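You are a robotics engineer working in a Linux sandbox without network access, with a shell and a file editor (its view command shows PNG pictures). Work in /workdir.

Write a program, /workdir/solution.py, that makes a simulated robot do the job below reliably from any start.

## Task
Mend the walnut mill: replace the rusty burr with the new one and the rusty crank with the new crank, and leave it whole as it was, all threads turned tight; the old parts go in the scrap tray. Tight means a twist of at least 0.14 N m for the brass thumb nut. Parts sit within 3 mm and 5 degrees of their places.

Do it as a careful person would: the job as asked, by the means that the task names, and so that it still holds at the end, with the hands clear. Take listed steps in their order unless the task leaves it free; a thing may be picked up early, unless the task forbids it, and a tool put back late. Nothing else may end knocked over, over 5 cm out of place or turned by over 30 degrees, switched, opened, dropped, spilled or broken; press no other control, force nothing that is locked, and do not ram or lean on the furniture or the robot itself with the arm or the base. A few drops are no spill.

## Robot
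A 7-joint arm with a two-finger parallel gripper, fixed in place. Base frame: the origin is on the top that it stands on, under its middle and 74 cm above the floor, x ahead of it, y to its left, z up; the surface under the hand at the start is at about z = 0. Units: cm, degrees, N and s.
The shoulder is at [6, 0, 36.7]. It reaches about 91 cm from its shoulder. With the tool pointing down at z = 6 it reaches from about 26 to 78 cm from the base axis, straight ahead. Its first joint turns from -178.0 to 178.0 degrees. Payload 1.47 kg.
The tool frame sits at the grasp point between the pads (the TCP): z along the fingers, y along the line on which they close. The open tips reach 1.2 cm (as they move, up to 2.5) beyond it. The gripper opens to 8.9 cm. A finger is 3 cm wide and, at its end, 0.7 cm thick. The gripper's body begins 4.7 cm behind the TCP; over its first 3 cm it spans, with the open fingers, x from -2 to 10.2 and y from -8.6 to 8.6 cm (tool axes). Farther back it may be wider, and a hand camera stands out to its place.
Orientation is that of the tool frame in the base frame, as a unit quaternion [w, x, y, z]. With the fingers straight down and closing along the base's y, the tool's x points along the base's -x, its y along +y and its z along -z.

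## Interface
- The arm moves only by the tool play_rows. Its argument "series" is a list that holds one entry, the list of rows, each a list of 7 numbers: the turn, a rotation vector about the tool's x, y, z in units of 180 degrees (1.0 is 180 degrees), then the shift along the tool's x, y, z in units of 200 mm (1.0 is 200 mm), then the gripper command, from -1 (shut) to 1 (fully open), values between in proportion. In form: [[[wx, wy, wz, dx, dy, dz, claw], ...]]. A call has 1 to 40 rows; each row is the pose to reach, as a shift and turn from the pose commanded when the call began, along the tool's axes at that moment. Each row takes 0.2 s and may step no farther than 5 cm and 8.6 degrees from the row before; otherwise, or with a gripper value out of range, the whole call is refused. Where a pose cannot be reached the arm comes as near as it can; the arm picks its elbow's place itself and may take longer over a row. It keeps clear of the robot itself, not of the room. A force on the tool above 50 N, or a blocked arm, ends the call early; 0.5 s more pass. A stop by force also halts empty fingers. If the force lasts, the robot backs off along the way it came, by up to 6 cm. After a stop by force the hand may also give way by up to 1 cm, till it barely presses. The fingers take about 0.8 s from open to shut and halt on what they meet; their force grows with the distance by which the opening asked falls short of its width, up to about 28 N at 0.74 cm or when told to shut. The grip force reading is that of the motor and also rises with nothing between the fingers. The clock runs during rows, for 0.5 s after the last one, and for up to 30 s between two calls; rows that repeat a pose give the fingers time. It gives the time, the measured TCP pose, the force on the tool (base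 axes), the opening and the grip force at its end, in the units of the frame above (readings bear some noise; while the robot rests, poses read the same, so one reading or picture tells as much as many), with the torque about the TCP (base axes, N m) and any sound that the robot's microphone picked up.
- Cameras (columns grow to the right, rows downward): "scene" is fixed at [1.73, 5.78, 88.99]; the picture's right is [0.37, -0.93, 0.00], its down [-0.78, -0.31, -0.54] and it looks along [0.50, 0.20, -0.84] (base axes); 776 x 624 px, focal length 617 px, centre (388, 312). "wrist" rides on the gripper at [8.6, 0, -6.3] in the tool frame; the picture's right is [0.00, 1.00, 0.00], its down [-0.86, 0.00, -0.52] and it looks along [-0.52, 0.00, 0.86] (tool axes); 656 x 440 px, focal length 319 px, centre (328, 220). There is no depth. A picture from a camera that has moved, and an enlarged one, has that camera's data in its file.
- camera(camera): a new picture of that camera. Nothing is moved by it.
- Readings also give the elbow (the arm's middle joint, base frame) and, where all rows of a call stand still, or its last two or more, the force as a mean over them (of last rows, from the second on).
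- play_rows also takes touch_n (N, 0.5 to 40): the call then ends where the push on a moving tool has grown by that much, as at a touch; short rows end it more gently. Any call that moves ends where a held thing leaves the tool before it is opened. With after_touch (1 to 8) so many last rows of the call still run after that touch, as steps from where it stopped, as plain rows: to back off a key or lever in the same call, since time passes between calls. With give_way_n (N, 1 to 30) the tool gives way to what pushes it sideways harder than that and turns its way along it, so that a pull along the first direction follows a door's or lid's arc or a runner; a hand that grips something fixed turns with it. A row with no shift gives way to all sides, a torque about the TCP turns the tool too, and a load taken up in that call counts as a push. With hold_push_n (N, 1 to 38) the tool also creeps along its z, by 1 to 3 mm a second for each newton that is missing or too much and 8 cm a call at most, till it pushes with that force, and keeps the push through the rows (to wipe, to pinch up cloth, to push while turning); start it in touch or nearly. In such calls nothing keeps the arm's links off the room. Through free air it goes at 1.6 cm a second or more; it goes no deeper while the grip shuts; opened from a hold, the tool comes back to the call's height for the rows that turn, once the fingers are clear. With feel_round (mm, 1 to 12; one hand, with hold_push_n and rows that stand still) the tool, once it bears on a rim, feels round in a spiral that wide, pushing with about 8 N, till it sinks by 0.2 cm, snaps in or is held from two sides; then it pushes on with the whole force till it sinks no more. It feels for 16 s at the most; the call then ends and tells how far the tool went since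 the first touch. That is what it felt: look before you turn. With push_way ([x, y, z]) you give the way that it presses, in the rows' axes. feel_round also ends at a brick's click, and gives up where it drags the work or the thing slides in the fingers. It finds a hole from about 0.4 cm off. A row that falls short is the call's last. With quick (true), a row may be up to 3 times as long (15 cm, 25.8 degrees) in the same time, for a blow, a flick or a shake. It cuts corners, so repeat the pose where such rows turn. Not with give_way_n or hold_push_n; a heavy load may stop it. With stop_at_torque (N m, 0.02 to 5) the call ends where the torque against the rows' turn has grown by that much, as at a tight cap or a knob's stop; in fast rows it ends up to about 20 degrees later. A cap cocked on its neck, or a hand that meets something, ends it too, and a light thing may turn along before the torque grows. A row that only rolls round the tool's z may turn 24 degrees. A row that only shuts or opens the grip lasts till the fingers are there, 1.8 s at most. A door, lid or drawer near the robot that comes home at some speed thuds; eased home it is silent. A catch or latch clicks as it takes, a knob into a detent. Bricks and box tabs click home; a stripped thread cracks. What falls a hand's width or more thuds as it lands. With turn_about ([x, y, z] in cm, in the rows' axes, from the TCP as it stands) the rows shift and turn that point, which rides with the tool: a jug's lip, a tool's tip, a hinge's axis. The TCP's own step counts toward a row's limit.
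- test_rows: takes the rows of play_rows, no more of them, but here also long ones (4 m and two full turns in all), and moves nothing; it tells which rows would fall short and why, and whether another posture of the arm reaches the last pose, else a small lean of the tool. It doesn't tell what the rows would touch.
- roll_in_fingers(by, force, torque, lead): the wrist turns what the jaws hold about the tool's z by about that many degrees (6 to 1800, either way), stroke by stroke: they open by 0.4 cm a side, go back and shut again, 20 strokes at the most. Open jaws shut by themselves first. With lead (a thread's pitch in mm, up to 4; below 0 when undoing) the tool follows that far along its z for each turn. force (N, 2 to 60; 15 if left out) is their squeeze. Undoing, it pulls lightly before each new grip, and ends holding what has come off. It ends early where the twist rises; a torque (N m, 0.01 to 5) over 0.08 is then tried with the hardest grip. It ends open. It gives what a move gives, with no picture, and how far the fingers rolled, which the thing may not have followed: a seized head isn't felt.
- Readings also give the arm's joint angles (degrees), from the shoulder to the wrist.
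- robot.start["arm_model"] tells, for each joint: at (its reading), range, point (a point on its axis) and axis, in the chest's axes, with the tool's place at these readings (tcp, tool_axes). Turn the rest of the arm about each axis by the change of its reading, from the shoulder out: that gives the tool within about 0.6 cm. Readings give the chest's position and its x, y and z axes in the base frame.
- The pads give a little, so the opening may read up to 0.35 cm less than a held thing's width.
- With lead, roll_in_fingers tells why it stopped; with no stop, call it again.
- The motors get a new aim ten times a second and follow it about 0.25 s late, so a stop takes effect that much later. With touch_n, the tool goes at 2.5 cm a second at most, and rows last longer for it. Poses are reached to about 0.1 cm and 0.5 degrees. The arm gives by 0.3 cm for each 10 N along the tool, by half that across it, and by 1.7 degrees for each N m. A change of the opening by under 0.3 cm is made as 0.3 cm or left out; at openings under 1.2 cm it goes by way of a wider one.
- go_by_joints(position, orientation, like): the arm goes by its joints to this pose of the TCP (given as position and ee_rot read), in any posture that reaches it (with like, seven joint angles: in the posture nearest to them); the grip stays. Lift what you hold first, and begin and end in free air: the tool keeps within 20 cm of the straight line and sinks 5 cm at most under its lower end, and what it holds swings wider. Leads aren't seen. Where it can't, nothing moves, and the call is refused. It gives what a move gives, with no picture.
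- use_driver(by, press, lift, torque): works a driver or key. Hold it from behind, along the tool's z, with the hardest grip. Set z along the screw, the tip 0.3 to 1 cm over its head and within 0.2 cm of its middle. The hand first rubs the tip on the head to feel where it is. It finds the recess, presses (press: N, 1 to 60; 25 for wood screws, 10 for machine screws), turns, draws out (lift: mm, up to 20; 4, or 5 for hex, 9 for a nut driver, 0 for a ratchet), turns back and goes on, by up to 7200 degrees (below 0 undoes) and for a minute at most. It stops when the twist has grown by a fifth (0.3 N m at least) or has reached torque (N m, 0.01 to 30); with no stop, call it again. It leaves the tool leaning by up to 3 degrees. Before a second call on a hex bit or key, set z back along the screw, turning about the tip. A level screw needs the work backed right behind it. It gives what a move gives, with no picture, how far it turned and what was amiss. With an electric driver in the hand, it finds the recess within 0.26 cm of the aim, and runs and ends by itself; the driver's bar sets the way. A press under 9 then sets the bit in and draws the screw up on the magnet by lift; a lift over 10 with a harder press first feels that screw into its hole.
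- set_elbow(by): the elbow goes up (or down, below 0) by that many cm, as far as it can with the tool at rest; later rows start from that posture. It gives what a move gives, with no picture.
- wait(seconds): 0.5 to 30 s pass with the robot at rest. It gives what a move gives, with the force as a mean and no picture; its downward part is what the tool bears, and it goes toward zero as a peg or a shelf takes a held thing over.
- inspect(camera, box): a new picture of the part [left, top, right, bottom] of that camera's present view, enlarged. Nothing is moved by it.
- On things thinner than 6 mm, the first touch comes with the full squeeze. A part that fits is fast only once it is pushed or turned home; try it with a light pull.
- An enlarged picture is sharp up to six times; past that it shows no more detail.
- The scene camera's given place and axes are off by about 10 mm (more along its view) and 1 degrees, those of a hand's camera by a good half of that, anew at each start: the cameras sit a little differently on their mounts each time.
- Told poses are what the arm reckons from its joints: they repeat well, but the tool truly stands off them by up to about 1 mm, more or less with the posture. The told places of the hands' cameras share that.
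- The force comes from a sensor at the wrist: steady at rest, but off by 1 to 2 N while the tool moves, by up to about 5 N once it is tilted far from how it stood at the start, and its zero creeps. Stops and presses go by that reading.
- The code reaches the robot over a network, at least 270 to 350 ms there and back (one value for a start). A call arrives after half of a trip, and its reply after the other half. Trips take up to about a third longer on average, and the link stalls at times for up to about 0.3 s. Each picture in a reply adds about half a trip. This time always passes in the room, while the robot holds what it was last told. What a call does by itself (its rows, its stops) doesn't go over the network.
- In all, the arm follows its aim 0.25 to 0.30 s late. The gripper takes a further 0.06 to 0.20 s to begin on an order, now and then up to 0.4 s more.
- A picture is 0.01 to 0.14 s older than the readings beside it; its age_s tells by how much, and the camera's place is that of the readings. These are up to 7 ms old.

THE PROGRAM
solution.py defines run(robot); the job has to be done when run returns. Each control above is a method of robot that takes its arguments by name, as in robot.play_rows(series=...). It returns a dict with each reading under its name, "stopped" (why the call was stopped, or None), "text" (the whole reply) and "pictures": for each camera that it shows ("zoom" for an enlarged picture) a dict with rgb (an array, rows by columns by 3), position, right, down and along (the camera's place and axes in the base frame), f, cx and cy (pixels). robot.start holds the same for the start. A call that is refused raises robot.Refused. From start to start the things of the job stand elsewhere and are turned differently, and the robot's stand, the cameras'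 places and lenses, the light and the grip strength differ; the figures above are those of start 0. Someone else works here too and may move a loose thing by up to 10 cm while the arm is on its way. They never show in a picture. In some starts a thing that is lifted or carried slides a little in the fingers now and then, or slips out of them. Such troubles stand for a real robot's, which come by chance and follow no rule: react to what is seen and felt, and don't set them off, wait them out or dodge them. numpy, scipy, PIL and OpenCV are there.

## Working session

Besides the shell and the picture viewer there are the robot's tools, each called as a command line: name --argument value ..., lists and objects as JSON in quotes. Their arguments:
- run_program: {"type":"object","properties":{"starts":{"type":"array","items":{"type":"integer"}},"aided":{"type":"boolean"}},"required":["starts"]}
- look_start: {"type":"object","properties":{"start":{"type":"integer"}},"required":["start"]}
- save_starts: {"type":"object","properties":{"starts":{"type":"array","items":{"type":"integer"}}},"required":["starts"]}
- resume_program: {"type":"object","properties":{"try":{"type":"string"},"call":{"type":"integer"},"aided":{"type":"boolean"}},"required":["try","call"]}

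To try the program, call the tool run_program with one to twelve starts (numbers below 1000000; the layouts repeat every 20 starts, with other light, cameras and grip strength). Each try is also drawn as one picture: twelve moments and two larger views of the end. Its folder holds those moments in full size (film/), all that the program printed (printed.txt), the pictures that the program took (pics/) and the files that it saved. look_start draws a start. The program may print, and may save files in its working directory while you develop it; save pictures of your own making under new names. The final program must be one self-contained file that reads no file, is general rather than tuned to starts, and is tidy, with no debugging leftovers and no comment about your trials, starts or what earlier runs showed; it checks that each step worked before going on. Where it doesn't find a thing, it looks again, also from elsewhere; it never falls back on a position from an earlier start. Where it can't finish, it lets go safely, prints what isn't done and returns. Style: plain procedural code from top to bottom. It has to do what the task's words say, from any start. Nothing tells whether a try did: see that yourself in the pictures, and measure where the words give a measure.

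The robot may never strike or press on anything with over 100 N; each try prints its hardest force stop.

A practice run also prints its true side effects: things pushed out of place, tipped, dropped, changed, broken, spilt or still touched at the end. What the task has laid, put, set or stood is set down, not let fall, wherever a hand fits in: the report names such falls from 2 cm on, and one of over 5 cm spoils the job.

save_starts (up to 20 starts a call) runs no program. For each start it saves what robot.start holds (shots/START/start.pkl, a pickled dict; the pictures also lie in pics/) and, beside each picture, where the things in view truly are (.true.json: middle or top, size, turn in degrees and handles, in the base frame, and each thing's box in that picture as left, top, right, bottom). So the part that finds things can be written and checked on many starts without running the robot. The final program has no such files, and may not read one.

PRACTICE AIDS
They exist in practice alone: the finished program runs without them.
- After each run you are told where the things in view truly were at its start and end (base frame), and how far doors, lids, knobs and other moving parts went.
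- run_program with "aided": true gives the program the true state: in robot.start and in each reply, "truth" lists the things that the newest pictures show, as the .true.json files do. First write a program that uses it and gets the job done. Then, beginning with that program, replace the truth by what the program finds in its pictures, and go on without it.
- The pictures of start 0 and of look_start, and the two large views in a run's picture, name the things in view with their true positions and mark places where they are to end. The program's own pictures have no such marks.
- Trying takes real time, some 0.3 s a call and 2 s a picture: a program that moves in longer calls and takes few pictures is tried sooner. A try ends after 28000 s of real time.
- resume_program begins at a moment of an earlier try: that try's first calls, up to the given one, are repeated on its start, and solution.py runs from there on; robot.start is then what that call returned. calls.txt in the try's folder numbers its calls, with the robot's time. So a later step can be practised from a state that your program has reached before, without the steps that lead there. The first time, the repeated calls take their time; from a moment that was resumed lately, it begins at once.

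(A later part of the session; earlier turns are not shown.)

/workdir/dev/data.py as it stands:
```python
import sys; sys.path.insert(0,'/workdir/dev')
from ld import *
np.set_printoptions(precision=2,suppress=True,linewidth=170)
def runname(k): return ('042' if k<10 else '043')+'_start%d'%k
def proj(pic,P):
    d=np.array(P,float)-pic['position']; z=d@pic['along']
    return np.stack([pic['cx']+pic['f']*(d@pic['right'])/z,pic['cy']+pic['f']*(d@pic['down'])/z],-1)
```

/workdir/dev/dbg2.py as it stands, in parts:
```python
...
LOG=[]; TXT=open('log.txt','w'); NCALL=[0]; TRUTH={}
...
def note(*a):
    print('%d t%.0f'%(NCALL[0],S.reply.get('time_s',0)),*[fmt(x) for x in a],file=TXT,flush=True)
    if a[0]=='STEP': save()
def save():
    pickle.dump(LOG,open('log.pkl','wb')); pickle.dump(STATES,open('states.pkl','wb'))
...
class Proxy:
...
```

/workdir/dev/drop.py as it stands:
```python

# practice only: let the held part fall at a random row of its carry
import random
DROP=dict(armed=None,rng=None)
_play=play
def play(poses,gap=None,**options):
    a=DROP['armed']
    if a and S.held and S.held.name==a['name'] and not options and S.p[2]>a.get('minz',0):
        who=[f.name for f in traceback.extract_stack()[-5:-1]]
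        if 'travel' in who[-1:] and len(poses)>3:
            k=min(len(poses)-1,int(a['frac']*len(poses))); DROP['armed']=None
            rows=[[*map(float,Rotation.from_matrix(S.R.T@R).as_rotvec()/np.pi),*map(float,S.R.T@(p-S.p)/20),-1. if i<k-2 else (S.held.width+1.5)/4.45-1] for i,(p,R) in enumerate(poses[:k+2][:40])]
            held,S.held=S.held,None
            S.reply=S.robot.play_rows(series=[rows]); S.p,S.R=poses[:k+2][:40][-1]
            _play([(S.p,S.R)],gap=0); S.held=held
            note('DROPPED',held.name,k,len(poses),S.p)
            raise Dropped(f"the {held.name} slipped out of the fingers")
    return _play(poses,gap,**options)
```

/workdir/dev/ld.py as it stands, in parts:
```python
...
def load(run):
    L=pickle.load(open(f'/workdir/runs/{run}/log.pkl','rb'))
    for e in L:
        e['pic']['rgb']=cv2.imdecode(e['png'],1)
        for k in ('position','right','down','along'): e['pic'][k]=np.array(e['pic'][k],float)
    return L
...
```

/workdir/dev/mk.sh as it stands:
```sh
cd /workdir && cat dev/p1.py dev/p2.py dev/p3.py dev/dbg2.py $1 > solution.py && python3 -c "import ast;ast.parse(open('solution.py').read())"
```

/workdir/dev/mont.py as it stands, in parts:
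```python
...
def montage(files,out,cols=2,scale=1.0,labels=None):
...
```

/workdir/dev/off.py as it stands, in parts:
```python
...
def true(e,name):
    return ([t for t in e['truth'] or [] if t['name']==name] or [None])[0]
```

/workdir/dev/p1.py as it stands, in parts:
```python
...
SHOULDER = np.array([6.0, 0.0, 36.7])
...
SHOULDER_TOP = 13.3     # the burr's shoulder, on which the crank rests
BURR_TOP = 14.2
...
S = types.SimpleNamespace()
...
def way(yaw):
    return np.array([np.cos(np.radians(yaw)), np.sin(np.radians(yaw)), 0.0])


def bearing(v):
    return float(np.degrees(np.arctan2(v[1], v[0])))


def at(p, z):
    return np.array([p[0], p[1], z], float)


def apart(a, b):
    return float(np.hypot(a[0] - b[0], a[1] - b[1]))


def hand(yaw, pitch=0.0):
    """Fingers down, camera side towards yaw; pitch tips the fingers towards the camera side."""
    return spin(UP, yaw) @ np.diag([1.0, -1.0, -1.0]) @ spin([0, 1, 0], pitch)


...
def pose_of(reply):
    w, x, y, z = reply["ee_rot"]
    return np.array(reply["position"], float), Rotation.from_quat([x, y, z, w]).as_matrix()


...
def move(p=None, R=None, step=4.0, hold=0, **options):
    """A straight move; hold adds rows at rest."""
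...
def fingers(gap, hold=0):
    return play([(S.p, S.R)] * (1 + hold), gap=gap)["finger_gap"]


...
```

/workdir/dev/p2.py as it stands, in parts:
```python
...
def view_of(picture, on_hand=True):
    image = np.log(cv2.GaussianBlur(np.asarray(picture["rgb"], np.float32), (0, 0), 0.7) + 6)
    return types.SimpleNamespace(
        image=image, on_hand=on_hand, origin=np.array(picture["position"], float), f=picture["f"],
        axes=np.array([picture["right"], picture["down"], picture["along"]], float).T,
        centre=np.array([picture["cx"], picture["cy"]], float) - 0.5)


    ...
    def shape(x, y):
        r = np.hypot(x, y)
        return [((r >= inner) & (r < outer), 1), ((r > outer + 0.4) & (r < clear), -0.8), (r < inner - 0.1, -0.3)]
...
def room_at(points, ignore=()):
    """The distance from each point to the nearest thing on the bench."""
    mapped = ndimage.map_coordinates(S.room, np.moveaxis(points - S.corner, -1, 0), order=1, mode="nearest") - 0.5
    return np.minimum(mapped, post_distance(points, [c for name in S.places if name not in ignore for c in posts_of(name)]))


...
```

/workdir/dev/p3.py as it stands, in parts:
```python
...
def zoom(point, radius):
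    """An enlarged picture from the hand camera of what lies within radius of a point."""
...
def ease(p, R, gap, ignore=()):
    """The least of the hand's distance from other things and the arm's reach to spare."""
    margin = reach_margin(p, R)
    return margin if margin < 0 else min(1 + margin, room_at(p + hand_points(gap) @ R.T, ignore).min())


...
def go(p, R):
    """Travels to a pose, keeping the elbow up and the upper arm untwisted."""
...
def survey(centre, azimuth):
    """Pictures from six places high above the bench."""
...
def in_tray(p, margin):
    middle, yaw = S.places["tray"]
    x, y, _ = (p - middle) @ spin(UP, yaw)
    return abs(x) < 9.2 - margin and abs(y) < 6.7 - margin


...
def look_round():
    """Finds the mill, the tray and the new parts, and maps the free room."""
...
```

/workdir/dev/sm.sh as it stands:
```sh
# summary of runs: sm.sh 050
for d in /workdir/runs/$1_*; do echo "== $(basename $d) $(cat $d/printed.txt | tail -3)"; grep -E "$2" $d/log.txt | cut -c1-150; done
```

run_program --starts '[100,101,102,104,105,109,110,112,113,115,117,118]' --aided true

```text
start 100: the program ran to its end; ended at 576 s after 271 calls; force stops 0; side effects: none; picture: runs/057_start100/film.png
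truly, at the start (base frame, cm): new burr middle [46.4, 11.4, 4.4], turned -16.0 degrees; enamel hopper middle [54.5, 23.3, 9.8], turned -135.0 degrees; new crank middle [26.6, 6.7, 2.3], turned 126.0 degrees; brass thumb nut middle [54.5, 23.3, 15.3], turned -135.0 degrees; rusty burr middle [54.5, 23.3, 9.9], turned -135.0 degrees; rusty crank middle [51.5, 20.4, 15.5], turned -135.0 degrees; scrap top [72.1, 43.8, 0.4], turned -135.0 degrees
truly, at the end (base frame, cm): new burr middle [54.5, 23.3, 9.9], turned 46.0 degrees; enamel hopper middle [54.5, 23.3, 9.8], turned -135.0 degrees; new crank middle [51.6, 20.4, 15.5], turned -134.0 degrees; brass thumb nut middle [54.5, 23.3, 15.3], turned 8.0 degrees; rusty burr middle [73.7, 41.2, 4.8], turned -130.0 degrees; rusty crank middle [70.3, 45.5, 2.7], turned 59.0 degrees; scrap top [72.1, 43.8, 0.4], turned -135.0 degrees; leaflet middle [59.8, -1.3, 13.3], turned -130.0 degrees; scrap tray middle [72.1, 43.8, 1.4], turned -135.0 degrees

start 101: the program ran to its end; ended at 587 s after 281 calls; force stops 0; side effects: none; picture: runs/057_start101/film.png
truly, at the start (base frame, cm): new burr middle [41.1, 18.8, 4.4], turned 86.0 degrees; enamel hopper middle [43.8, 33.9, 9.8], turned -135.0 degrees; new crank middle [28.0, 38.7, 2.3], turned -68.0 degrees; brass thumb nut middle [43.8, 33.9, 15.3], turned -135.0 degrees; rusty burr middle [43.8, 33.9, 9.9], turned -135.0 degrees; rusty crank middle [40.9, 31.0, 15.5], turned -135.0 degrees; scrap top [61.5, 54.4, 0.4], turned -135.0 degrees
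truly, at the end (base frame, cm): new burr middle [43.9, 33.9, 9.9], turned 136.0 degrees; enamel hopper middle [43.9, 33.9, 9.8], turned -135.0 degrees; new crank middle [41.1, 31.0, 15.5], turned -135.0 degrees; brass thumb nut middle [43.8, 33.9, 15.3], turned -21.0 degrees; rusty burr middle [60.9, 57.8, 4.8], turned -134.0 degrees; rusty crank middle [64.0, 54.2, 2.7], turned 15.0 degrees; leaflet middle [69.0, 19.1, 13.3], turned -136.0 degrees; scrap tray middle [61.5, 54.5, 1.4], turned -135.0 degrees

start 102: the program ran to its end; ended at 574 s after 276 calls; force stops 0; side effects: none; picture: runs/057_start102/film.png
truly, at the start (base frame, cm): new burr middle [40.0, 4.8, 4.4], turned -51.0 degrees; enamel hopper middle [50.9, 26.9, 9.8], turned -135.0 degrees; new crank middle [28.8, 16.5, 2.3], turned -30.0 degrees; brass thumb nut middle [50.9, 26.9, 15.3], turned -135.0 degrees; rusty burr middle [50.9, 26.9, 9.9], turned -135.0 degrees; rusty crank middle [48.0, 24.0, 15.5], turned -135.0 degrees; scrap top [68.6, 47.4, 0.4], turned -135.0 degrees
truly, at the end (base frame, cm): new burr middle [51.0, 26.9, 9.9], turned -46.0 degrees; enamel hopper middle [50.9, 26.9, 9.8], turned -135.0 degrees; new crank middle [48.1, 24.0, 15.5], turned -135.0 degrees; brass thumb nut middle [50.9, 26.9, 15.3], turned 39.0 degrees; rusty burr middle [70.9, 45.5, 4.8], turned -136.0 degrees; rusty crank middle [67.1, 48.2, 2.7], turned 75.0 degrees; scrap top [68.6, 47.4, 0.4], turned -135.0 degrees; leaflet middle [79.2, 11.0, 13.3], turned -141.0 degrees; scrap tray middle [68.6, 47.4, 1.4], turned -135.0 degrees

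start 104: the program ran to its end; ended at 920 s after 416 calls; force stops 0; side effects: none; picture: runs/057_start104/film.png
truly, at the start (base frame, cm): new burr middle [44.7, 6.9, 4.4], turned 135.0 degrees; enamel hopper middle [54.5, 23.3, 9.8], turned -135.0 degrees; new crank middle [54.2, 10.5, 2.3], turned 102.0 degrees; brass thumb nut middle [54.5, 23.3, 15.3], turned -135.0 degrees; rusty burr middle [54.5, 23.3, 9.9], turned -135.0 degrees; rusty crank middle [51.5, 20.4, 15.5], turned -135.0 degrees; scrap top [72.1, 43.8, 0.4], turned -135.0 degrees; leaflet middle [63.8, -7.4, 13.3], turned -137.0 degrees
truly, at the end (base frame, cm): new burr middle [54.5, 23.3, 9.9], turned 136.0 degrees; enamel hopper middle [54.5, 23.3, 9.8], turned -135.0 degrees; new crank middle [51.6, 20.4, 15.5], turned -135.0 degrees; brass thumb nut middle [54.5, 23.3, 15.3], turned -6.0 degrees; rusty burr middle [70.5, 45.7, 4.8], turned -126.0 degrees; rusty crank middle [74.5, 43.0, 2.7], turned 30.0 degrees; scrap top [72.2, 43.8, 0.4], turned -135.0 degrees; leaflet middle [63.8, -7.4, 13.3], turned -137.0 degrees; scrap tray middle [72.2, 43.8, 1.4], turned -135.0 degrees

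start 105: the program ran to its end; ended at 551 s after 258 calls; force stops 0; side effects: none; picture: runs/057_start105/film.png
truly, at the start (base frame, cm): new burr middle [36.4, 30.1, 4.4], turned -112.0 degrees; enamel hopper middle [50.9, 19.8, 9.8], turned -135.0 degrees; new crank middle [48.0, 1.8, 2.3], turned -109.0 degrees; brass thumb nut middle [50.9, 19.8, 15.3], turned -135.0 degrees; rusty burr middle [50.9, 19.8, 9.9], turned -135.0 degrees; rusty crank middle [48.0, 16.9, 15.5], turned -135.0 degrees; scrap top [68.6, 40.3, 0.4], turned -135.0 degrees
truly, at the end (base frame, cm): new burr middle [51.0, 19.8, 9.9], turned -134.0 degrees; enamel hopper middle [50.9, 19.8, 9.8], turned -135.0 degrees; new crank middle [48.1, 16.9, 15.5], turned -135.0 degrees; brass thumb nut middle [50.9, 19.8, 15.3], turned 10.0 degrees; rusty burr middle [73.6, 41.2, 4.8], turned -128.0 degrees; rusty crank middle [68.1, 41.0, 2.7], turned 60.0 degrees; scrap top [68.6, 40.3, 0.4], turned -135.0 degrees; leaflet middle [74.1, -1.7, 13.3], turned -141.0 degrees; scrap tray middle [68.6, 40.3, 1.4], turned -135.0 degrees

start 109: the program ran to its end; ended at 711 s after 337 calls; force stops 0; side effects: none; picture: runs/057_start109/film.png
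truly, at the start (base frame, cm): new burr middle [43.3, 11.7, 4.4], turned 47.0 degrees; enamel hopper middle [43.8, 26.9, 9.8], turned -135.0 degrees; new crank middle [33.3, 3.4, 2.3], turned -113.0 degrees; brass thumb nut middle [43.8, 26.9, 15.3], turned -135.0 degrees; rusty burr middle [43.8, 26.9, 9.9], turned -135.0 degrees; rusty crank middle [40.9, 24.0, 15.5], turned -135.0 degrees; scrap top [61.5, 47.4, 0.4], turned -135.0 degrees; leaflet middle [66.2, 10.6, 13.3], turned -138.0 degrees
truly, at the end (base frame, cm): new burr middle [43.8, 26.8, 9.9], turned 46.0 degrees; enamel hopper middle [43.8, 26.9, 9.8], turned -135.0 degrees; new crank middle [41.0, 23.9, 15.5], turned -134.0 degrees; brass thumb nut middle [43.8, 26.9, 15.3], turned 26.0 degrees; rusty burr middle [66.2, 49.6, 4.8], turned -125.0 degrees; rusty crank middle [61.0, 49.7, 2.7], turned 75.0 degrees; scrap top [61.5, 47.4, 0.4], turned -135.0 degrees; leaflet middle [66.2, 10.6, 13.3], turned -138.0 degrees; scrap tray middle [61.5, 47.4, 1.4], turned -135.0 degrees

start 110: the program ran to its end; ended at 569 s after 279 calls; force stops 0; side effects: none; picture: runs/057_start110/film.png
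truly, at the start (base frame, cm): new burr middle [25.5, 28.1, 4.4], turned 120.0 degrees; enamel hopper middle [40.3, 16.3, 9.8], turned -135.0 degrees; new crank middle [31.1, -1.5, 2.3], turned -172.0 degrees; brass thumb nut middle [40.3, 16.3, 15.3], turned -135.0 degrees; rusty burr middle [40.3, 16.3, 9.9], turned -135.0 degrees; rusty crank middle [37.4, 13.4, 15.5], turned -135.0 degrees; scrap top [58.0, 36.8, 0.4], turned -135.0 degrees
truly, at the end (base frame, cm): new burr middle [40.3, 16.3, 9.9], turned 44.0 degrees; enamel hopper middle [40.3, 16.3, 9.8], turned -135.0 degrees; new crank middle [37.4, 13.4, 15.5], turned -135.0 degrees; brass thumb nut middle [40.3, 16.3, 15.3], turned -30.0 degrees; rusty burr middle [53.5, 34.5, 4.8], turned -129.0 degrees; rusty crank middle [58.7, 34.4, 2.7], turned -105.0 degrees; scrap top [58.0, 36.8, 0.4], turned -135.0 degrees; leaflet middle [62.0, -10.7, 13.3], turned -132.0 degrees; scrap tray middle [58.0, 36.8, 1.4], turned -135.0 degrees

start 112: the program ran to its end; ended at 588 s after 280 calls; force stops 0; side effects: none; picture: runs/057_start112/film.png
truly, at the start (base frame, cm): new burr middle [40.7, 1.2, 4.4], turned 120.0 degrees; enamel hopper middle [47.4, 16.3, 9.8], turned -135.0 degrees; new crank middle [30.1, 22.9, 2.3], turned -36.0 degrees; brass thumb nut middle [47.4, 16.3, 15.3], turned -135.0 degrees; rusty burr middle [47.4, 16.3, 9.9], turned -135.0 degrees; rusty crank middle [44.5, 13.3, 15.5], turned -135.0 degrees; scrap top [65.1, 36.8, 0.4], turned -135.0 degrees; scrap tray middle [65.1, 36.8, 1.4], turned -135.0 degrees; leaflet middle [70.5, -7.2, 13.3], turned -129.0 degrees
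truly, at the end (base frame, cm): new burr middle [47.4, 16.2, 9.9], turned 135.0 degrees; enamel hopper middle [47.4, 16.3, 9.8], turned -135.0 degrees; new crank middle [44.5, 13.3, 15.5], turned -135.0 degrees; brass thumb nut middle [47.4, 16.3, 15.3], turned 3.0 degrees; rusty burr middle [69.5, 38.3, 4.8], turned -125.0 degrees; rusty crank middle [65.1, 39.3, 2.7], turned 75.0 degrees; scrap top [65.1, 36.8, 0.4], turned -135.0 degrees; leaflet middle [70.5, -7.2, 13.3], turned -129.0 degrees; scrap tray middle [65.1, 36.8, 1.4], turned -135.0 degrees

start 113: the program ran to its end; ended at 592 s after 286 calls; force stops 0; side effects: none; picture: runs/057_start113/film.png
truly, at the start (base frame, cm): new burr middle [26.5, 3.2, 4.4], turned 119.0 degrees; enamel hopper middle [50.9, 26.9, 9.8], turned -135.0 degrees; new crank middle [48.3, 3.1, 2.3], turned -143.0 degrees; brass thumb nut middle [50.9, 26.9, 15.3], turned -135.0 degrees; rusty burr middle [50.9, 26.9, 9.9], turned -135.0 degrees; rusty crank middle [48.0, 24.0, 15.5], turned -135.0 degrees; scrap top [68.6, 47.4, 0.4], turned -135.0 degrees
truly, at the end (base frame, cm): new burr middle [51.0, 26.9, 9.9], turned 134.0 degrees; enamel hopper middle [50.9, 26.9, 9.8], turned -135.0 degrees; new crank middle [48.1, 23.9, 15.5], turned -134.0 degrees; brass thumb nut middle [50.9, 26.9, 15.3], turned 6.0 degrees; rusty burr middle [70.9, 45.4, 4.8], turned -136.0 degrees; rusty crank middle [66.9, 48.4, 2.7], turned 76.0 degrees; scrap top [68.6, 47.4, 0.4], turned -135.0 degrees; leaflet middle [68.3, -1.8, 13.3], turned -129.0 degrees; scrap tray middle [68.6, 47.4, 1.4], turned -135.0 degrees

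start 115: the program ran to its end; ended at 644 s after 303 calls; force stops 0; side effects: none; picture: runs/057_start115/film.png
truly, at the start (base frame, cm): new burr middle [45.2, 10.0, 4.4], turned 117.0 degrees; enamel hopper middle [43.8, 26.9, 9.8], turned -135.0 degrees; new crank middle [32.6, 18.7, 2.3], turned -41.0 degrees; brass thumb nut middle [43.8, 26.9, 15.3], turned -135.0 degrees; rusty burr middle [43.8, 26.9, 9.9], turned -135.0 degrees; rusty crank middle [40.9, 24.0, 15.5], turned -135.0 degrees; scrap top [61.5, 47.4, 0.4], turned -135.0 degrees
truly, at the end (base frame, cm): new burr middle [43.9, 26.9, 9.9], turned 136.0 degrees; enamel hopper middle [43.8, 26.8, 9.8], turned -139.0 degrees; new crank middle [41.0, 24.0, 15.5], turned -136.0 degrees; brass thumb nut middle [43.8, 26.9, 15.3], turned 20.0 degrees; rusty burr middle [66.2, 49.6, 4.8], turned -125.0 degrees; rusty crank middle [61.0, 49.9, 2.7], turned 75.0 degrees; scrap top [61.6, 47.4, 0.4], turned -135.0 degrees; leaflet middle [71.6, 12.2, 13.3], turned -127.0 degrees; scrap tray middle [61.6, 47.4, 1.4], turned -135.0 degrees

start 117: the program ran to its end; ended at 293 s after 142 calls; force stops 0; side effects: none; picture: runs/057_start117/film.png
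truly, at the start (base frame, cm): new burr middle [66.4, -15.7, 4.4], turned -163.0 degrees; enamel hopper middle [55.0, -12.0, 9.8], turned 180.0 degrees; new crank middle [30.6, -1.5, 2.3], turned 45.0 degrees; brass thumb nut middle [55.0, -12.0, 15.3], turned -180.0 degrees; rusty burr middle [55.0, -12.0, 9.9], turned 180.0 degrees; rusty crank middle [50.9, -12.0, 15.5], turned -180.0 degrees; scrap top [82.0, -10.0, 0.4], turned 180.0 degrees; leaflet middle [48.2, -31.3, 13.3], turned -180.0 degrees
truly, at the end (base frame, cm): new burr middle [66.4, -15.7, 4.4], turned -163.0 degrees; enamel hopper middle [55.0, -12.0, 9.8], turned 180.0 degrees; new crank middle [30.6, -1.5, 2.3], turned 45.0 degrees; brass thumb nut middle [64.1, 3.6, 1.0], turned -153.0 degrees; rusty burr middle [55.0, -12.0, 9.9], turned 165.0 degrees; rusty crank middle [83.5, -12.0, 2.7], turned -30.0 degrees; scrap top [82.0, -10.0, 0.4], turned -180.0 degrees; leaflet middle [48.2, -31.3, 13.3], turned -180.0 degrees; scrap tray middle [82.0, -10.0, 1.4], turned -180.0 degrees
Not done: remove_burr the rusty burr slipped out of the fingers

start 118: the program ran to its end; ended at 546 s after 263 calls; force stops 0; side effects: none; picture: runs/057_start118/film.png
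truly, at the start (base frame, cm): new burr middle [38.8, 13.8, 4.4], turned 80.0 degrees; enamel hopper middle [47.4, 30.4, 9.8], turned -135.0 degrees; new crank middle [25.3, 35.9, 2.3], turned -69.0 degrees; brass thumb nut middle [47.4, 30.4, 15.3], turned -135.0 degrees; rusty burr middle [47.4, 30.4, 9.9], turned -135.0 degrees; rusty crank middle [44.5, 27.5, 15.5], turned -135.0 degrees; scrap top [65.1, 50.9, 0.4], turned -135.0 degrees
truly, at the end (base frame, cm): new burr middle [47.4, 30.4, 9.9], turned 135.0 degrees; enamel hopper middle [47.4, 30.4, 9.8], turned -135.0 degrees; new crank middle [44.5, 27.5, 15.5], turned -135.0 degrees; brass thumb nut middle [47.4, 30.4, 15.3], turned 26.0 degrees; rusty burr middle [64.4, 54.2, 4.8], turned -127.0 degrees; rusty crank middle [67.3, 50.6, 2.7], turned 15.0 degrees; leaflet middle [59.5, 0.3, 13.3], turned -119.0 degrees; scrap tray middle [65.1, 50.9, 1.4], turned -135.0 degrees
```

```bash
cd /workdir; sh dev/sm.sh 057 "SLIP|FELL|STOPPED|DONE|end yaw"; echo; grep -vE "^ +(T|H) " runs/057_start104/log.txt | sed -n '/fit_the_crank/,$p' | cut -c1-170 | head -70
```

```text
== 057_start100 
262 t558 end yaw -4.89 0.68
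270 t574 end yaw -1.13 0.68
271 t576 DONE
== 057_start101 
272 t569 end yaw -5.54 0.71
280 t585 end yaw 0.16 0.79
281 t587 DONE
== 057_start102 
267 t554 end yaw -7.88 0.71
275 t571 end yaw 0.49 0.64
276 t573 DONE
== 057_start104 
407 t902 end yaw -5.28 0.68
415 t918 end yaw 0.19 0.61
416 t920 DONE
== 057_start105 
249 t533 end yaw -5.67 0.75
257 t549 end yaw -0.74 0.68
258 t551 DONE
== 057_start109 
328 t693 end yaw -6.13 0.71
336 t709 end yaw -0.33 0.71
337 t711 DONE
== 057_start110 
270 t552 end yaw -7.31 0.75
278 t567 end yaw -0.48 0.64
279 t569 DONE
== 057_start112 
267 t565 end yaw -6.20 0.68
279 t586 end yaw 0.17 0.79
280 t588 DONE
== 057_start113 
277 t574 end yaw -8.81 0.79
285 t590 end yaw -1.05 0.64
286 t592 DONE
== 057_start115 
293 t624 end yaw -4.85 0.64
302 t642 end yaw -1.52 0.71
303 t644 DONE
== 057_start117 Not done: remove_burr the rusty burr slipped out of the fingers
113 t235 STOPPED stopped in row 7: the held thing left the tool; the commanded pose is now the measured one
113 t237 SLIPPED rusty burr [ 54.39 -11.7   21.94]
136 t276 FELL rusty burr [ 55.  -12.    9.9] 165.00 0 from mill 0.15
== 057_start118 
254 t528 end yaw -6.06 0.75
262 t544 end yaw -0.11 0.57
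263 t546 DONE

304 t671 STEP fit_the_crank
304 t671 grip new crank ('hub ends', -90, 0) 0.74
306 t675 look new crank [55.08  6.46  1.1 ] 102.39 0.88
308 t678 look new crank [55.08  6.51  1.1 ] 102.58 0.96
317 t701 slid new crank [0.   0.03] 0.70
318 t704 lowered [0. 0. 0.] 0.89 [0.2, -0.2, -0.1]
321 t706 slid new crank [0.   0.03] 0.72
323 t712 lowered [-0.09  0.08  0.  ] -0.01 [0.1, -0.2, 0.3]
329 t724 crank hangs [-0.02 -0.17 -0.11] [-132.64    9.02   -2.45] 0.78
330 t727 STEP fit_the_nut
330 t727 grip nut ('nut', 45, 0) 2.49
332 t732 look nut [51.39 40.86  1.9 ] 30 1.00
334 t734 look nut [51.36 40.84  1.9 ] 30 1.00
343 t753 slid nut [0. 0.] 0.94
344 t756 nut touches [0.   0.   0.12] [0.3, 2.2, -0.5]
348 t767 pull 1.57 -6.27
403 t895 twist [0.24 0.24 0.25 0.24 0.25 0.38] 16.37
405 t898 STEP set_crank_straight
407 t902 end yaw -5.28 0.68
415 t918 end yaw 0.19 0.61
416 t920 DONE
```

```bash
cd /workdir; grep -vE "^ +(T) " runs/057_start104/log.txt | sed -n '/fit_the_burr/,/fit_the_crank/p' | cut -c1-130 | awk '!/^ +H/ || $3!=last {print} /^ +H/{last=$3}' | head -60; echo; grep -vE "^ +(T|H) " runs/057_start109/log.txt | sed -n '/fit_the_burr/,/fit_the_nut/p' | cut -c1-130
```

```text
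124 t271 STEP fit_the_burr
124 t271 grip new burr ('shaft', 15, 0) 2.49
126 t276 look new burr [44.74  6.82  8.7 ] 45.00 0.93
128 t279 look new burr [44.72  6.84  8.7 ] 44.50 0.89
      H 132 new burr [-0.03  0.03 -0.05] tilt 1 exp 0 yaw 90
137 t295 slid new burr [0. 0.] 0.85
140 t306 lowered [0. 0. 0.] 0.42 [-0.1, 1.3, -3.0]
143 t312 slid new burr [-0.03  0.  ] 0.80
146 t323 lowered [0.14 0.04 0.  ] 0.47 [-1.0, 0.8, -2.9]
149 t329 slid new burr [0. 0.] 0.74
152 t339 lowered [-0.14 -0.04  0.  ] 0.80 [1.6, 2.7, -3.9]
155 t346 slid new burr [0. 0.] 0.55
156 t349 lowered [0.29 0.09 0.  ] 9.69 [-0.2, 0.0, -2.4]
159 t352 slid new burr [0. 0.] 0.53
162 t362 lowered [-0.29 -0.09  0.  ] 0.89 [4.0, 3.6, -4.5]
165 t368 slid new burr [0.12 0.  ] 0.51
166 t371 lowered [-0.04  0.14  0.  ] 9.75 [-0.2, 0.3, -2.1]
169 t373 slid new burr [0.12 0.  ] 0.50
170 t376 lowered [ 0.04 -0.14  0.  ] 9.75 [-0.3, 0.1, -2.4]
173 t379 slid new burr [0.12 0.  ] 0.52
174 t382 lowered [0.17 0.21 0.  ] 9.76 [-0.2, 0.1, -2.2]
177 t384 slid new burr [0.12 0.  ] 0.54
178 t387 lowered [-0.17 -0.21  0.  ] 9.58 [-0.8, 0.3, -2.5]
181 t390 slid new burr [0.15 0.  ] 0.50
182 t393 lowered [ 0.26 -0.08  0.  ] 9.76 [-0.1, 0.0, -2.0]
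185 t396 slid new burr [0.15 0.  ] 0.51
188 t406 lowered [-0.26  0.08  0.  ] 0.68 [1.2, 0.1, -2.9]
198 t432 grip new burr ('shaft', 45, 0) 2.50
202 t436 look new burr [37.79 29.39  8.7 ] 48.50 0.99
204 t439 look new burr [37.76 29.37  8.7 ] 48.50 0.96
214 t456 slid new burr [0. 0.] 0.87
217 t467 lowered [0. 0. 0.] 0.49 [-0.8, 1.3, -3.1]
220 t473 slid new burr [0. 0.] 0.83
223 t483 lowered [0.11 0.1  0.  ] 0.56 [-1.2, 0.2, -3.0]
226 t490 slid new burr [0.03 0.  ] 0.75
229 t500 lowered [-0.11 -0.1   0.  ] 0.62 [1.8, 3.2, -3.8]
232 t506 slid new burr [0.05 0.  ] 0.70
233 t510 lowered [0.22 0.21 0.  ] 9.68 [-0.4, -0.2, -2.0]
236 t513 slid new burr [0.08 0.  ] 0.69
239 t523 lowered [-0.22 -0.21  0.  ] 0.47 [0.6, 0.9, -2.7]
242 t530 slid new burr [0.2 0. ] 0.47
251 t552 grip new burr ('shaft', 45, 0) 2.50
253 t554 look new burr [40.86 35.    8.7 ] 74.50 0.90
255 t557 look new burr [40.85 35.01  8.7 ] 74.00 0.96
263 t571 slid new burr [0. 0.] 0.86
266 t582 lowered [0. 0. 0.] 0.82 [-1.8, 0.8, -2.3]
269 t588 slid new burr [0. 0.] 0.79
272 t598 lowered [0.14 0.05 0.  ] 0.84 [-1.0, 1.2, -2.4]
275 t604 slid new burr [-0.2  0. ] 0.60
282 t623 grip new burr ('shaft', 45, 0) 2.50
284 t624 look new burr [37.53 29.27  8.7 ] 49.50 0.99
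286 t627 look new burr [37.52 29.27  8.7 ] 49.00 0.96
294 t643 slid new burr [0. 0.] 0.86
297 t655 lowered [0. 0. 0.] -0.01 [-0.4, 0.3, -2.2]
304 t671 burr seated [ 0.   -0.02  0.04] 1.55 0.89
304 t671 STEP fit_the_crank

120 t262 STEP fit_the_burr
120 t262 grip new burr ('shaft', 30, 0) 2.47
122 t266 look new burr [43.27 11.64  8.7 ] 47.00 0.96
124 t269 look new burr [43.25 11.63  8.7 ] 46.50 0.97
133 t285 slid new burr [0. 0.] 0.80
136 t295 lowered [0. 0. 0.] 0.64 [-1.2, 1.3, -2.7]
139 t301 slid new burr [0. 0.] 0.72
142 t312 lowered [0.13 0.08 0.  ] 0.39 [-2.7, 1.4, -2.4]
145 t318 slid new burr [0.05 0.  ] 0.61
146 t321 lowered [-0.13 -0.08  0.  ] 9.44 [-0.2, 0.2, -2.3]
149 t324 slid new burr [-0.08  0.  ] 0.69
150 t327 lowered [0.26 0.15 0.  ] 9.67 [0.1, 0.3, -2.2]
153 t330 slid new burr [-0.05  0.  ] 0.75
156 t340 lowered [-0.26 -0.15  0.  ] 0.84 [1.2, 3.4, -2.3]
159 t346 slid new burr [0.15 0.  ] 0.64
160 t348 lowered [-0.08  0.13  0.  ] 9.79 [0.1, 0.5, -1.5]
163 t351 slid new burr [0.15 0.  ] 0.67
164 t353 lowered [ 0.08 -0.13  0.  ] 9.79 [0.0, 0.5, -1.6]
167 t356 slid new burr [0.18 0.  ] 0.65
176 t376 grip new burr ('shaft', 60, 0) 2.49
180 t381 look new burr [25.87 26.79  8.7 ] 86.00 0.93
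182 t383 look new burr [25.83 26.79  8.7 ] 86.00 0.94
190 t397 slid new burr [0. 0.] 0.80
193 t408 lowered [0. 0. 0.] 0.16 [-2.5, 2.2, -2.5]
200 t423 burr seated [ 0.06 -0.01  0.08] 4.59 0.91
211 t450 burr seated [-0.03 -0.03  0.02] 1.59 0.84
211 t450 STEP fit_the_crank
211 t450 grip new crank ('hub ends', 90, 0) 2.43
213 t456 look new crank [34.82  7.    1.1 ] -112.78 0.86
215 t458 look new crank [35.9   5.84  1.1 ] -116.42 0.07
216 t461 grip new crank ('hub ends', 90, 0) 2.43
218 t462 look new crank [35.75  7.83  1.1 ] -101.15 0.02
219 t462 grip new crank ('hub ends', -90, 0) 2.21
221 t469 look new crank [41.63 10.22  1.1 ] -104.92 0.94
223 t471 look new crank [41.61 10.21  1.1 ] -104.54 0.94
232 t491 slid new crank [0. 0.] 0.71
233 t494 lowered [0. 0. 0.] 0.90 [0.4, 0.6, 0.6]
236 t496 slid new crank [0. 0.] 0.74
238 t502 lowered [-0.09  0.08  0.  ] 0.00 [0.5, 0.6, 0.9]
244 t513 crank hangs [ 0.11 -0.28 -0.24] [-134.39    7.34   -2.68] 0.81
245 t516 STEP fit_the_nut
```

```bash
cd /workdir; cat > dev/e14.py <<'EOF'
def views_round(point, radius=8):
    """Enlarged pictures of a point from four well-spread directions with a clear line of sight."""
    options = []
    for turn, pitch, distance in itertools.product(range(-150, 151, 30), (0, 15, -12, 35, 50), (25, 32)):
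        R = hand(bearing(point - SHOULDER) + turn, pitch)
        sight = R @ S.eye.axes[:, 2]
        p = point - distance * sight - R @ S.eye.origin
        if ease(p, R, 8.9) > 2.5:
            clear = np.minimum(room_at(point - np.arange(5, distance, 2)[:, None] * sight).min(), 4)
            options.append((0.1 * clear - 0.01 * distance - 0.001 * abs(pitch) - 2 * max(0, sight[2] + 0.82), turn, sight, p, R))
    chosen = []
    for _ in range(4 * bool(options)):
        chosen.append(max(options, key=lambda o: o[0] + min([np.linalg.norm(o[2] - c[2]) for c in chosen] + [0.7])))
    views = []
    for _, _, _, p, R in sorted(chosen, key=lambda o: o[1]):
        go(p, R)
        views.append(zoom(point, radius))
    return views
def collect(name):
    tn={'nut':'brass thumb nut'}.get(name,name)
    lost=S.p.copy(); S.held=None; fingers(8.9); move(at(S.p,max(S.p[2],30)))
    go(S.lookout,hand(S.azimuth,31)); LOG.append(dict(LOG[-1],name='mark',part=name,lost=lost,places=copy.deepcopy(S.places))); survey(S.lookout,S.azimuth)
    t=TRUTH[tn]; c=np.array(t['centre']); note('FELL',name,c,t['yaw'],t['tilt'],'from mill',apart(c,S.mill),'in tray',in_tray(c,0))
    if c[2]>-1:
        try: views_round(c+np.random.default_rng(NCALL[0]).normal(0,0.8,3))
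        except Trouble as e: note('TROUBLE',e)
    return c,t
def run(robot):
    robot=Proxy(robot)
    S.robot, S.reply, S.held, S.gap, S.mount = robot, robot.start, None, 8.9, np.zeros(6)
    S.p, S.R = pose_of(robot.start)
    S.eye = view_of(robot.start["pictures"]["wrist"])
    S.eye.origin, S.eye.axes = S.R.T @ (S.eye.origin - S.p), S.R.T @ S.eye.axes
    rng=random.Random(int(robot.start['pictures']['scene']['rgb'].sum()))
    look_round()
    for name,step in(('nut',remove_nut),('rusty crank',remove_crank),('rusty burr',remove_burr),('new burr',fit_the_burr),('new crank',fit_the_crank)):
      for again in range(2):
        DROP['armed']=dict(name=name,frac=rng.uniform(0.1,0.8) if not again else rng.uniform(0.4,0.8))
        if name=='new crank' and not hasattr(S,'square'): S.square=at(S.mill,BURR_TOP),S.yaw
        try: step()
        except Dropped:
            c,t=collect(name)
            if name=='rusty burr' and apart(c,S.mill)<0.5: continue
            if name=='new burr' and t['tilt']<3 and c[2]<4.6: S.places[name]=at(c,8.7),0; continue
            if name=='new crank' and t['tilt']<3 and c[2]<2.5: S.places[name]=at(c-4.05*way(t['yaw']),1.1),t['yaw']; continue
            if name=='nut': S.places["rusty crank"] = at(S.mill, SHOULDER_TOP + 1.1), S.yaw
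        except Trouble as t: note('TROUBLE',t)
        finally: save()
        break
EOF
python3 - <<'EOF'
import re
p='/workdir/dev/drop.py'; s=open(p).read()
s=s.replace("rows=[[","poses=poses if len(poses)<=40 else poses[:40]; k=min(k,38); rows=[[",1)
open(p,'w').write(s)
EOF
sh dev/mk.sh "dev/drop.py dev/e14.py"
```

```text
(no output)
```

run_program --starts '[120,123,127,128,131,134,136,137]' --aided true

```text
start 120: the program ran to its end; ended at 526 s after 284 calls; force stops 0; side effects: wm crank old was dropped, not set down; wm burr was dropped, not set down; wm nut was dropped, not set down; picture: runs/058_start120/film.png
truly, at the start (base frame, cm): new burr middle [46.4, 11.4, 4.4], turned -16.0 degrees; enamel hopper middle [54.5, 23.3, 9.8], turned -135.0 degrees; new crank middle [26.6, 6.7, 2.3], turned 126.0 degrees; brass thumb nut middle [54.5, 23.3, 15.3], turned -135.0 degrees; rusty burr middle [54.5, 23.3, 9.9], turned -135.0 degrees; rusty crank middle [51.5, 20.4, 15.5], turned -135.0 degrees; scrap top [72.1, 43.8, 0.4], turned -135.0 degrees; leaflet middle [59.8, -1.3, 13.3], turned -130.0 degrees; clay flower pot middle [41.7, -41.7, 4.9], turned -135.0 degrees
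truly, at the end (base frame, cm): new burr middle [45.9, 11.5, 4.4], turned -35.0 degrees; enamel hopper middle [52.9, 23.2, 10.2], turned -130.0 degrees; new crank middle [28.6, 7.3, 1.3], turned 141.0 degrees; brass thumb nut middle [51.4, 39.5, 1.0], turned 46.0 degrees; rusty burr middle [54.4, 23.4, 9.9], turned -134.0 degrees; rusty crank middle [38.3, 19.3, 1.3], turned 59.0 degrees; scrap top [72.1, 43.8, 0.4], turned -135.0 degrees; leaflet middle [59.8, -1.3, 13.3], turned -130.0 degrees

start 123: the program ran to its end; ended at 461 s after 246 calls; force stops 0; side effects: none; picture: runs/058_start123/film.png
truly, at the start (base frame, cm): new burr middle [30.5, 23.1, 4.4], turned 180.0 degrees; enamel hopper middle [17.0, 45.0, 9.8], turned -90.0 degrees; new crank middle [8.8, 46.7, 2.3], turned 93.0 degrees; brass thumb nut middle [17.0, 45.0, 15.3], turned -90.0 degrees; rusty burr middle [17.0, 45.0, 9.9], turned -90.0 degrees; rusty crank middle [17.0, 40.9, 15.5], turned -90.0 degrees; scrap top [15.0, 72.0, 0.4], turned -90.0 degrees
truly, at the end (base frame, cm): new burr middle [37.9, 30.2, 1.6], turned 111.0 degrees; enamel hopper middle [17.0, 45.0, 9.8], turned -91.0 degrees; new crank middle [7.7, 52.7, 1.3], turned -50.0 degrees; brass thumb nut middle [17.0, 45.0, 16.0], turned 1.0 degrees; rusty burr middle [17.0, 45.1, 9.9], turned -102.0 degrees; rusty crank middle [16.0, 40.7, 15.1], turned -102.0 degrees; scrap top [15.0, 72.0, 0.4], turned -90.0 degrees; scrap tray middle [15.0, 72.0, 1.4], turned -90.0 degrees; leaflet middle [44.5, 54.5, 13.3], turned -107.0 degrees

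start 127: the program ran to its end; ended at 568 s after 301 calls; force stops 0; side effects: wm burr old was dropped, not set down; wm crank old was dropped, not set down; picture: runs/058_start127/film.png
truly, at the start (base frame, cm): new burr middle [25.7, 19.3, 4.4], turned -32.0 degrees; enamel hopper middle [54.4, 23.3, 9.8], turned -135.0 degrees; new crank middle [60.7, 11.8, 2.3], turned -15.0 degrees; brass thumb nut middle [54.4, 23.3, 15.3], turned -135.0 degrees; rusty burr middle [54.4, 23.3, 9.9], turned -135.0 degrees; rusty crank middle [51.5, 20.4, 15.5], turned -135.0 degrees; scrap top [72.1, 43.8, 0.4], turned -135.0 degrees
truly, at the end (base frame, cm): new burr middle [26.0, 30.5, 1.5], turned 47.0 degrees; enamel hopper middle [54.5, 23.3, 9.8], turned -135.0 degrees; new crank middle [58.0, 17.9, 2.3], turned 48.0 degrees; brass thumb nut middle [53.5, 34.0, 1.0], turned -53.0 degrees; rusty burr middle [64.9, 31.9, 1.6], turned -89.0 degrees; rusty crank middle [34.7, 14.8, 1.3], turned -114.0 degrees; scrap top [72.2, 43.9, 0.4], turned -135.0 degrees; scrap tray middle [72.2, 43.9, 1.4], turned -135.0 degrees; leaflet middle [73.4, -1.2, 13.3], turned -134.0 degrees

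start 128: the program ran to its end; ended at 614 s after 339 calls; force stops 0; side effects: wm burr old was dropped, not set down; wm crank was dropped, not set down; wm burr was dropped, not set down; picture: runs/058_start128/film.png
truly, at the start (base frame, cm): new burr middle [21.7, -2.9, 4.4], turned -40.0 degrees; enamel hopper middle [50.0, -7.0, 9.8], turned 180.0 degrees; new crank middle [29.4, -5.5, 2.3], turned 80.0 degrees; brass thumb nut middle [50.0, -7.0, 15.3], turned -180.0 degrees; rusty burr middle [50.0, -7.0, 9.9], turned 180.0 degrees; rusty crank middle [45.9, -7.0, 15.5], turned -180.0 degrees; scrap top [77.0, -5.0, 0.4], turned 180.0 degrees
truly, at the end (base frame, cm): new burr middle [42.3, -6.7, 4.8], turned 15.0 degrees; enamel hopper middle [48.5, -6.6, 10.1], turned -174.0 degrees; new crank middle [27.0, -17.0, 1.3], turned 38.0 degrees; rusty burr middle [48.0, -6.4, 12.6], turned -117.0 degrees; rusty crank middle [28.2, -19.6, 2.3], turned 8.0 degrees; scrap top [77.0, -5.0, 0.4], turned 180.0 degrees; leaflet middle [41.1, -41.0, 13.3], turned 175.0 degrees

start 131: the program ran to its end; ended at 573 s after 318 calls; force stops 0; side effects: wm burr old was dropped, not set down; wm crank old was dropped, not set down; wm nut was dropped, not set down; wm burr was dropped, not set down; picture: runs/058_start131/film.png
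truly, at the start (base frame, cm): new burr middle [52.5, 11.1, 4.4], turned 114.0 degrees; enamel hopper middle [43.8, 19.8, 9.8], turned -135.0 degrees; new crank middle [22.4, 10.0, 2.3], turned 105.0 degrees; brass thumb nut middle [43.8, 19.8, 15.3], turned -135.0 degrees; rusty burr middle [43.8, 19.8, 9.9], turned -135.0 degrees; rusty crank middle [40.9, 16.9, 15.5], turned -135.0 degrees; scrap top [61.5, 40.3, 0.4], turned -135.0 degrees; leaflet middle [64.9, -0.4, 13.3], turned -138.0 degrees; scrap tray middle [61.5, 40.3, 1.4], turned -135.0 degrees
truly, at the end (base frame, cm): new burr middle [46.2, -2.5, 1.5], turned 163.0 degrees; enamel hopper middle [43.9, 19.9, 9.8], turned -135.0 degrees; new crank middle [27.3, 15.3, 0.8], turned 97.0 degrees; brass thumb nut middle [31.8, 36.3, 1.0], turned 71.0 degrees; rusty burr middle [38.0, 33.1, 4.4], turned -86.0 degrees; rusty crank middle [15.3, 4.5, 1.3], turned 39.0 degrees; scrap top [61.5, 40.3, 0.4], turned -135.0 degrees; leaflet middle [65.0, -0.5, 13.3], turned -138.0 degrees

start 134: the program ran to its end; ended at 551 s after 308 calls; force stops 0; side effects: wm burr old was dropped, not set down; picture: runs/058_start134/film.png
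truly, at the start (base frame, cm): new burr middle [51.8, 9.5, 4.4], turned -16.0 degrees; enamel hopper middle [47.4, 23.3, 9.8], turned -135.0 degrees; new crank middle [34.1, 6.6, 2.3], turned 81.0 degrees; brass thumb nut middle [47.4, 23.3, 15.3], turned -135.0 degrees; rusty burr middle [47.4, 23.3, 9.9], turned -135.0 degrees; rusty crank middle [44.5, 20.4, 15.5], turned -135.0 degrees; scrap top [65.1, 43.8, 0.4], turned -135.0 degrees; leaflet middle [58.7, -7.2, 13.3], turned -137.0 degrees
truly, at the end (base frame, cm): new burr middle [45.7, 6.3, 1.6], turned -41.0 degrees; enamel hopper middle [47.3, 23.4, 9.8], turned -135.0 degrees; new crank middle [46.6, 15.7, 1.6], turned -167.0 degrees; brass thumb nut middle [45.9, 23.9, 9.6], turned -81.0 degrees; rusty burr middle [47.5, 23.3, 15.5], turned -137.0 degrees; rusty crank middle [36.5, 3.2, 1.3], turned 72.0 degrees; scrap top [65.1, 43.8, 0.4], turned -135.0 degrees; leaflet middle [58.7, -7.2, 13.3], turned -137.0 degrees; scrap tray middle [65.1, 43.8, 1.4], turned -135.0 degrees

start 136: the program ran to its end; ended at 602 s after 311 calls; force stops 0; side effects: wm burr old was dropped, not set down; wm crank old was dropped, not set down; wm nut was dropped, not set down; wm crank was dropped, not set down; picture: runs/058_start136/film.png
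truly, at the start (base frame, cm): new burr middle [74.6, 16.1, 4.4], turned 176.0 degrees; enamel hopper middle [50.0, 27.0, 9.8], turned 0.0 degrees; new crank middle [38.7, 25.9, 2.3], turned -106.0 degrees; brass thumb nut middle [50.0, 27.0, 15.3], turned 0.0 degrees; rusty burr middle [50.0, 27.0, 9.9], turned 0.0 degrees; rusty crank middle [54.1, 27.0, 15.5], turned 0.0 degrees; scrap top [23.0, 25.0, 0.4], turned 0.0 degrees
truly, at the end (base frame, cm): new burr middle [84.4, 15.5, 1.6], turned 54.0 degrees; enamel hopper middle [50.1, 27.0, 9.8], turned -1.0 degrees; new crank middle [44.1, 18.6, 1.6], turned -84.0 degrees; brass thumb nut middle [52.6, 17.5, 1.0], turned 63.0 degrees; rusty burr middle [16.3, 24.5, 1.9], turned -173.0 degrees; rusty crank middle [66.2, 32.1, 1.6], turned 47.0 degrees; scrap top [22.5, 25.4, 0.4], turned 3.0 degrees; scrap tray middle [22.5, 25.4, 1.4], turned 3.0 degrees; leaflet middle [51.9, 57.3, 13.3], turned 1.0 degrees

start 137: the program ran to its end; ended at 527 s after 274 calls; force stops 0; side effects: wm burr old was dropped, not set down; wm crank was dropped, not set down; wm nut was dropped, not set down; picture: runs/058_start137/film.png
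truly, at the start (base frame, cm): new burr middle [66.4, -15.7, 4.4], turned -163.0 degrees; enamel hopper middle [55.0, -12.0, 9.8], turned 180.0 degrees; new crank middle [30.6, -1.5, 2.3], turned 45.0 degrees; brass thumb nut middle [55.0, -12.0, 15.3], turned -180.0 degrees; rusty burr middle [55.0, -12.0, 9.9], turned 180.0 degrees; rusty crank middle [50.9, -12.0, 15.5], turned -180.0 degrees; scrap top [82.0, -10.0, 0.4], turned 180.0 degrees; leaflet middle [48.2, -31.3, 13.3], turned -180.0 degrees
truly, at the end (base frame, cm): new burr middle [73.2, -19.2, 1.5], turned -104.0 degrees; enamel hopper middle [55.1, -11.9, 9.8], turned -180.0 degrees; new crank middle [45.3, -13.0, 1.3], turned 107.0 degrees; brass thumb nut middle [55.1, -10.7, 9.1], turned -9.0 degrees; rusty burr middle [70.4, -2.1, 1.6], turned 161.0 degrees; rusty crank middle [35.0, -2.3, 1.3], turned -64.0 degrees; scrap top [82.1, -9.9, 0.4], turned -180.0 degrees; leaflet middle [48.2, -31.3, 13.3], turned -180.0 degrees; scrap tray middle [82.1, -9.9, 1.4], turned -180.0 degrees
```

```bash
cd /workdir/dev; sh sm.sh 058 "FELL|TROUBLE|STOPPED"; cat > fl.py <<'EOF'
from off import *
def falls(pattern='05[8-9]*'):
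    for d in sorted(glob.glob('/workdir/runs/'+pattern)):
        r=d.split('/')[-1]; L=load(r)
        first=[e for e in L if e['name']=='survey'][:6]
        for i,e in enumerate(L):
            if e['name']=='mark':
                rest=L[i+1:]; sv=[x for x in rest if x['name']=='survey'][:6]
                j=[k for k,x in enumerate(rest) if x is sv[-1]][0]
                close=[]
                for x in rest[j+1:]:
                    if x['name']=='views_round': close.append(x)
                    else: break
                tn={'nut':'brass thumb nut'}.get(e['part'],e['part'])
                T=[true(x,tn) for x in sv+close]; T=[t for t in T if t]
                yield dict(run=r,part=e['part'],mark=e,first=first,survey=sv,close=close,truth=T[-1] if T else None,call=sv[0]['call'],L=L)
if __name__=='__main__':
    ims=[];lab=[]
    for f in falls():
        if f['close'] and sys.argv[1] in f['part']:
            for e in f['close'][:int(sys.argv[2])]:
                im=e['pic']['rgb']; h,w=im.shape[:2]; ims.append(cv2.resize(im[:,(w-h)//2:(w+h)//2],(260,260),interpolation=cv2.INTER_AREA)); lab.append('%s %s t%s'%(f['run'][-3:],f['part'],f['truth'] and f['truth']['tilt']))
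    montage(ims,'m1.png',6,1,lab)
EOF
python3 fl.py burr 2
```

```text
== 058_start120 
102 t200 FELL nut [51.4 39.5  1. ] 46.00 180 from mill 16.39 in tray False
139 t269 FELL rusty crank [38.3 19.3  1.3] 59.00 90 from mill 16.62 in tray False
159 t310 TROUBLE could not take hold of the rusty burr
185 t354 FELL new burr [46.3 11.5  4.4] -28.00 0 from mill 14.39 in tray False
225 t426 FELL new burr [45.9 11.5  4.4] -35.00 0 from mill 14.62 in tray False
273 t502 FELL new crank [28.6  7.3  1.3] 141.00 90 from mill 30.41 in tray False
== 058_start123 
104 t198 FELL nut [17.  45.  16.1] 93.00 0 from mill 0.11 in tray False
145 t270 FELL rusty crank [17.2 40.7 15.1] -87.00 10 from mill 4.20 in tray False
167 t316 TROUBLE could not take hold of the rusty burr
193 t354 FELL new burr [37.9 30.2  1.6] 111.00 98 from mill 25.57 in tray False
235 t438 FELL new crank [ 7.7 52.7  1.3] -50.00 90 from mill 12.12 in tray False
== 058_start127 
102 t200 FELL nut [53.5 34.   1. ] -53.00 0 from mill 10.68 in tray False
141 t271 FELL rusty crank [34.7 14.8  1.3] -114.00 90 from mill 21.59 in tray False
174 t338 FELL rusty burr [64.9 31.9  1.6] -89.00 98 from mill 13.44 in tray False
210 t400 FELL new burr [26.  30.5  1.5] 47.00 98 from mill 29.39 in tray False
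252 t475 FELL new crank [61.1 12.3  2.3] -11.00 0 from mill 12.88 in tray False
290 t544 FELL new crank [58.  17.9  2.3] 48.00 0 from mill 6.48 in tray False
== 058_start128 
104 t204 FELL nut [51.6 -5.8 10. ] -45.00 90 from mill 2.09 in tray False
130 t250 TROUBLE could not take hold of the rusty crank
158 t294 FELL rusty burr [47.5 -6.3 12.6] -117.00 7 from mill 2.60 in tray False
201 t366 FELL new burr [21.5 -2.9  4.4] -44.00 0 from mill 28.78 in tray False
236 t428 FELL new burr [42.3 -6.7  4.8] 15.00 21 from mill 7.68 in tray False
284 t508 FELL new crank [ 35.9 -15.    2.3] 120.00 0 from mill 16.14 in tray False
328 t589 FELL new crank [ 27.  -17.    1.3] 38.00 90 from mill 25.01 in tray False
== 058_start131 
104 t194 FELL nut [31.8 36.3  1. ] 71.00 180 from mill 20.53 in tray False
147 t271 FELL rusty crank [15.3  4.5  1.3] 39.00 90 from mill 32.38 in tray False
180 t336 FELL rusty burr [38.  33.1  4.4] -86.00 0 from mill 14.63 in tray False
222 t408 FELL new burr [46.2 -2.5  1.5] 163.00 98 from mill 22.33 in tray False
269 t484 FELL new crank [22.5 10.2  2.3] 106.00 0 from mill 23.41 in tray False
308 t552 FELL new crank [27.3 15.3  0.8] 97.00 159 from mill 17.16 in tray False
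== 058_start134 
104 t197 FELL nut [45.3 24.6  9.7] 103.00 138 from mill 2.41 in tray False
129 t245 TROUBLE could not take hold of the rusty crank
152 t283 FELL rusty burr [47.5 23.3 15.5] -137.00 2 from mill 0.17 in tray False
174 t324 TROUBLE could not take hold of the rusty burr
200 t362 FELL new burr [45.7  6.3  1.6] -41.00 98 from mill 17.08 in tray False
249 t442 FELL new crank [32.7  3.   2.3] 90.00 0 from mill 25.02 in tray False
291 t517 FELL new crank [46.6 15.7  1.6] -167.00 78 from mill 7.63 in tray False
== 058_start136 
102 t205 FELL nut [52.6 17.5  1. ] 63.00 0 from mill 9.88 in tray False
142 t282 FELL rusty crank [66.2 32.1  1.6] 47.00 78 from mill 16.95 in tray False
175 t350 FELL rusty burr [16.3 24.5  1.9] -173.00 98 from mill 33.82 in tray True
213 t418 FELL new burr [84.4 15.5  1.6] 54.00 98 from mill 36.26 in tray False
253 t496 FELL new crank [39.9 19.5  2.3] -89.00 0 from mill 12.62 in tray False
297 t573 FELL new crank [44.1 18.6  1.6] -84.00 78 from mill 10.31 in tray False
== 058_start137 
104 t200 FELL nut [55.2 -9.6  9.7] 7.00 138 from mill 2.41 in tray False
123 t245 TROUBLE could not take hold of the rusty crank
146 t287 FELL rusty burr [70.4 -2.1  1.6] 161.00 98 from mill 18.26 in tray False
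186 t356 FELL new burr [ 66.3 -15.6   4.4] -150.00 0 from mill 11.80 in tray False
208 t398 STOPPED stopped in row 4: the held thing left the tool; the commanded pose is now the measured one
224 t422 FELL new burr [ 73.2 -19.2   1.5] -104.00 98 from mill 19.51 in tray False
262 t500 FELL new crank [ 45.3 -13.    1.3] 107.00 90 from mill 9.81 in tray False
```

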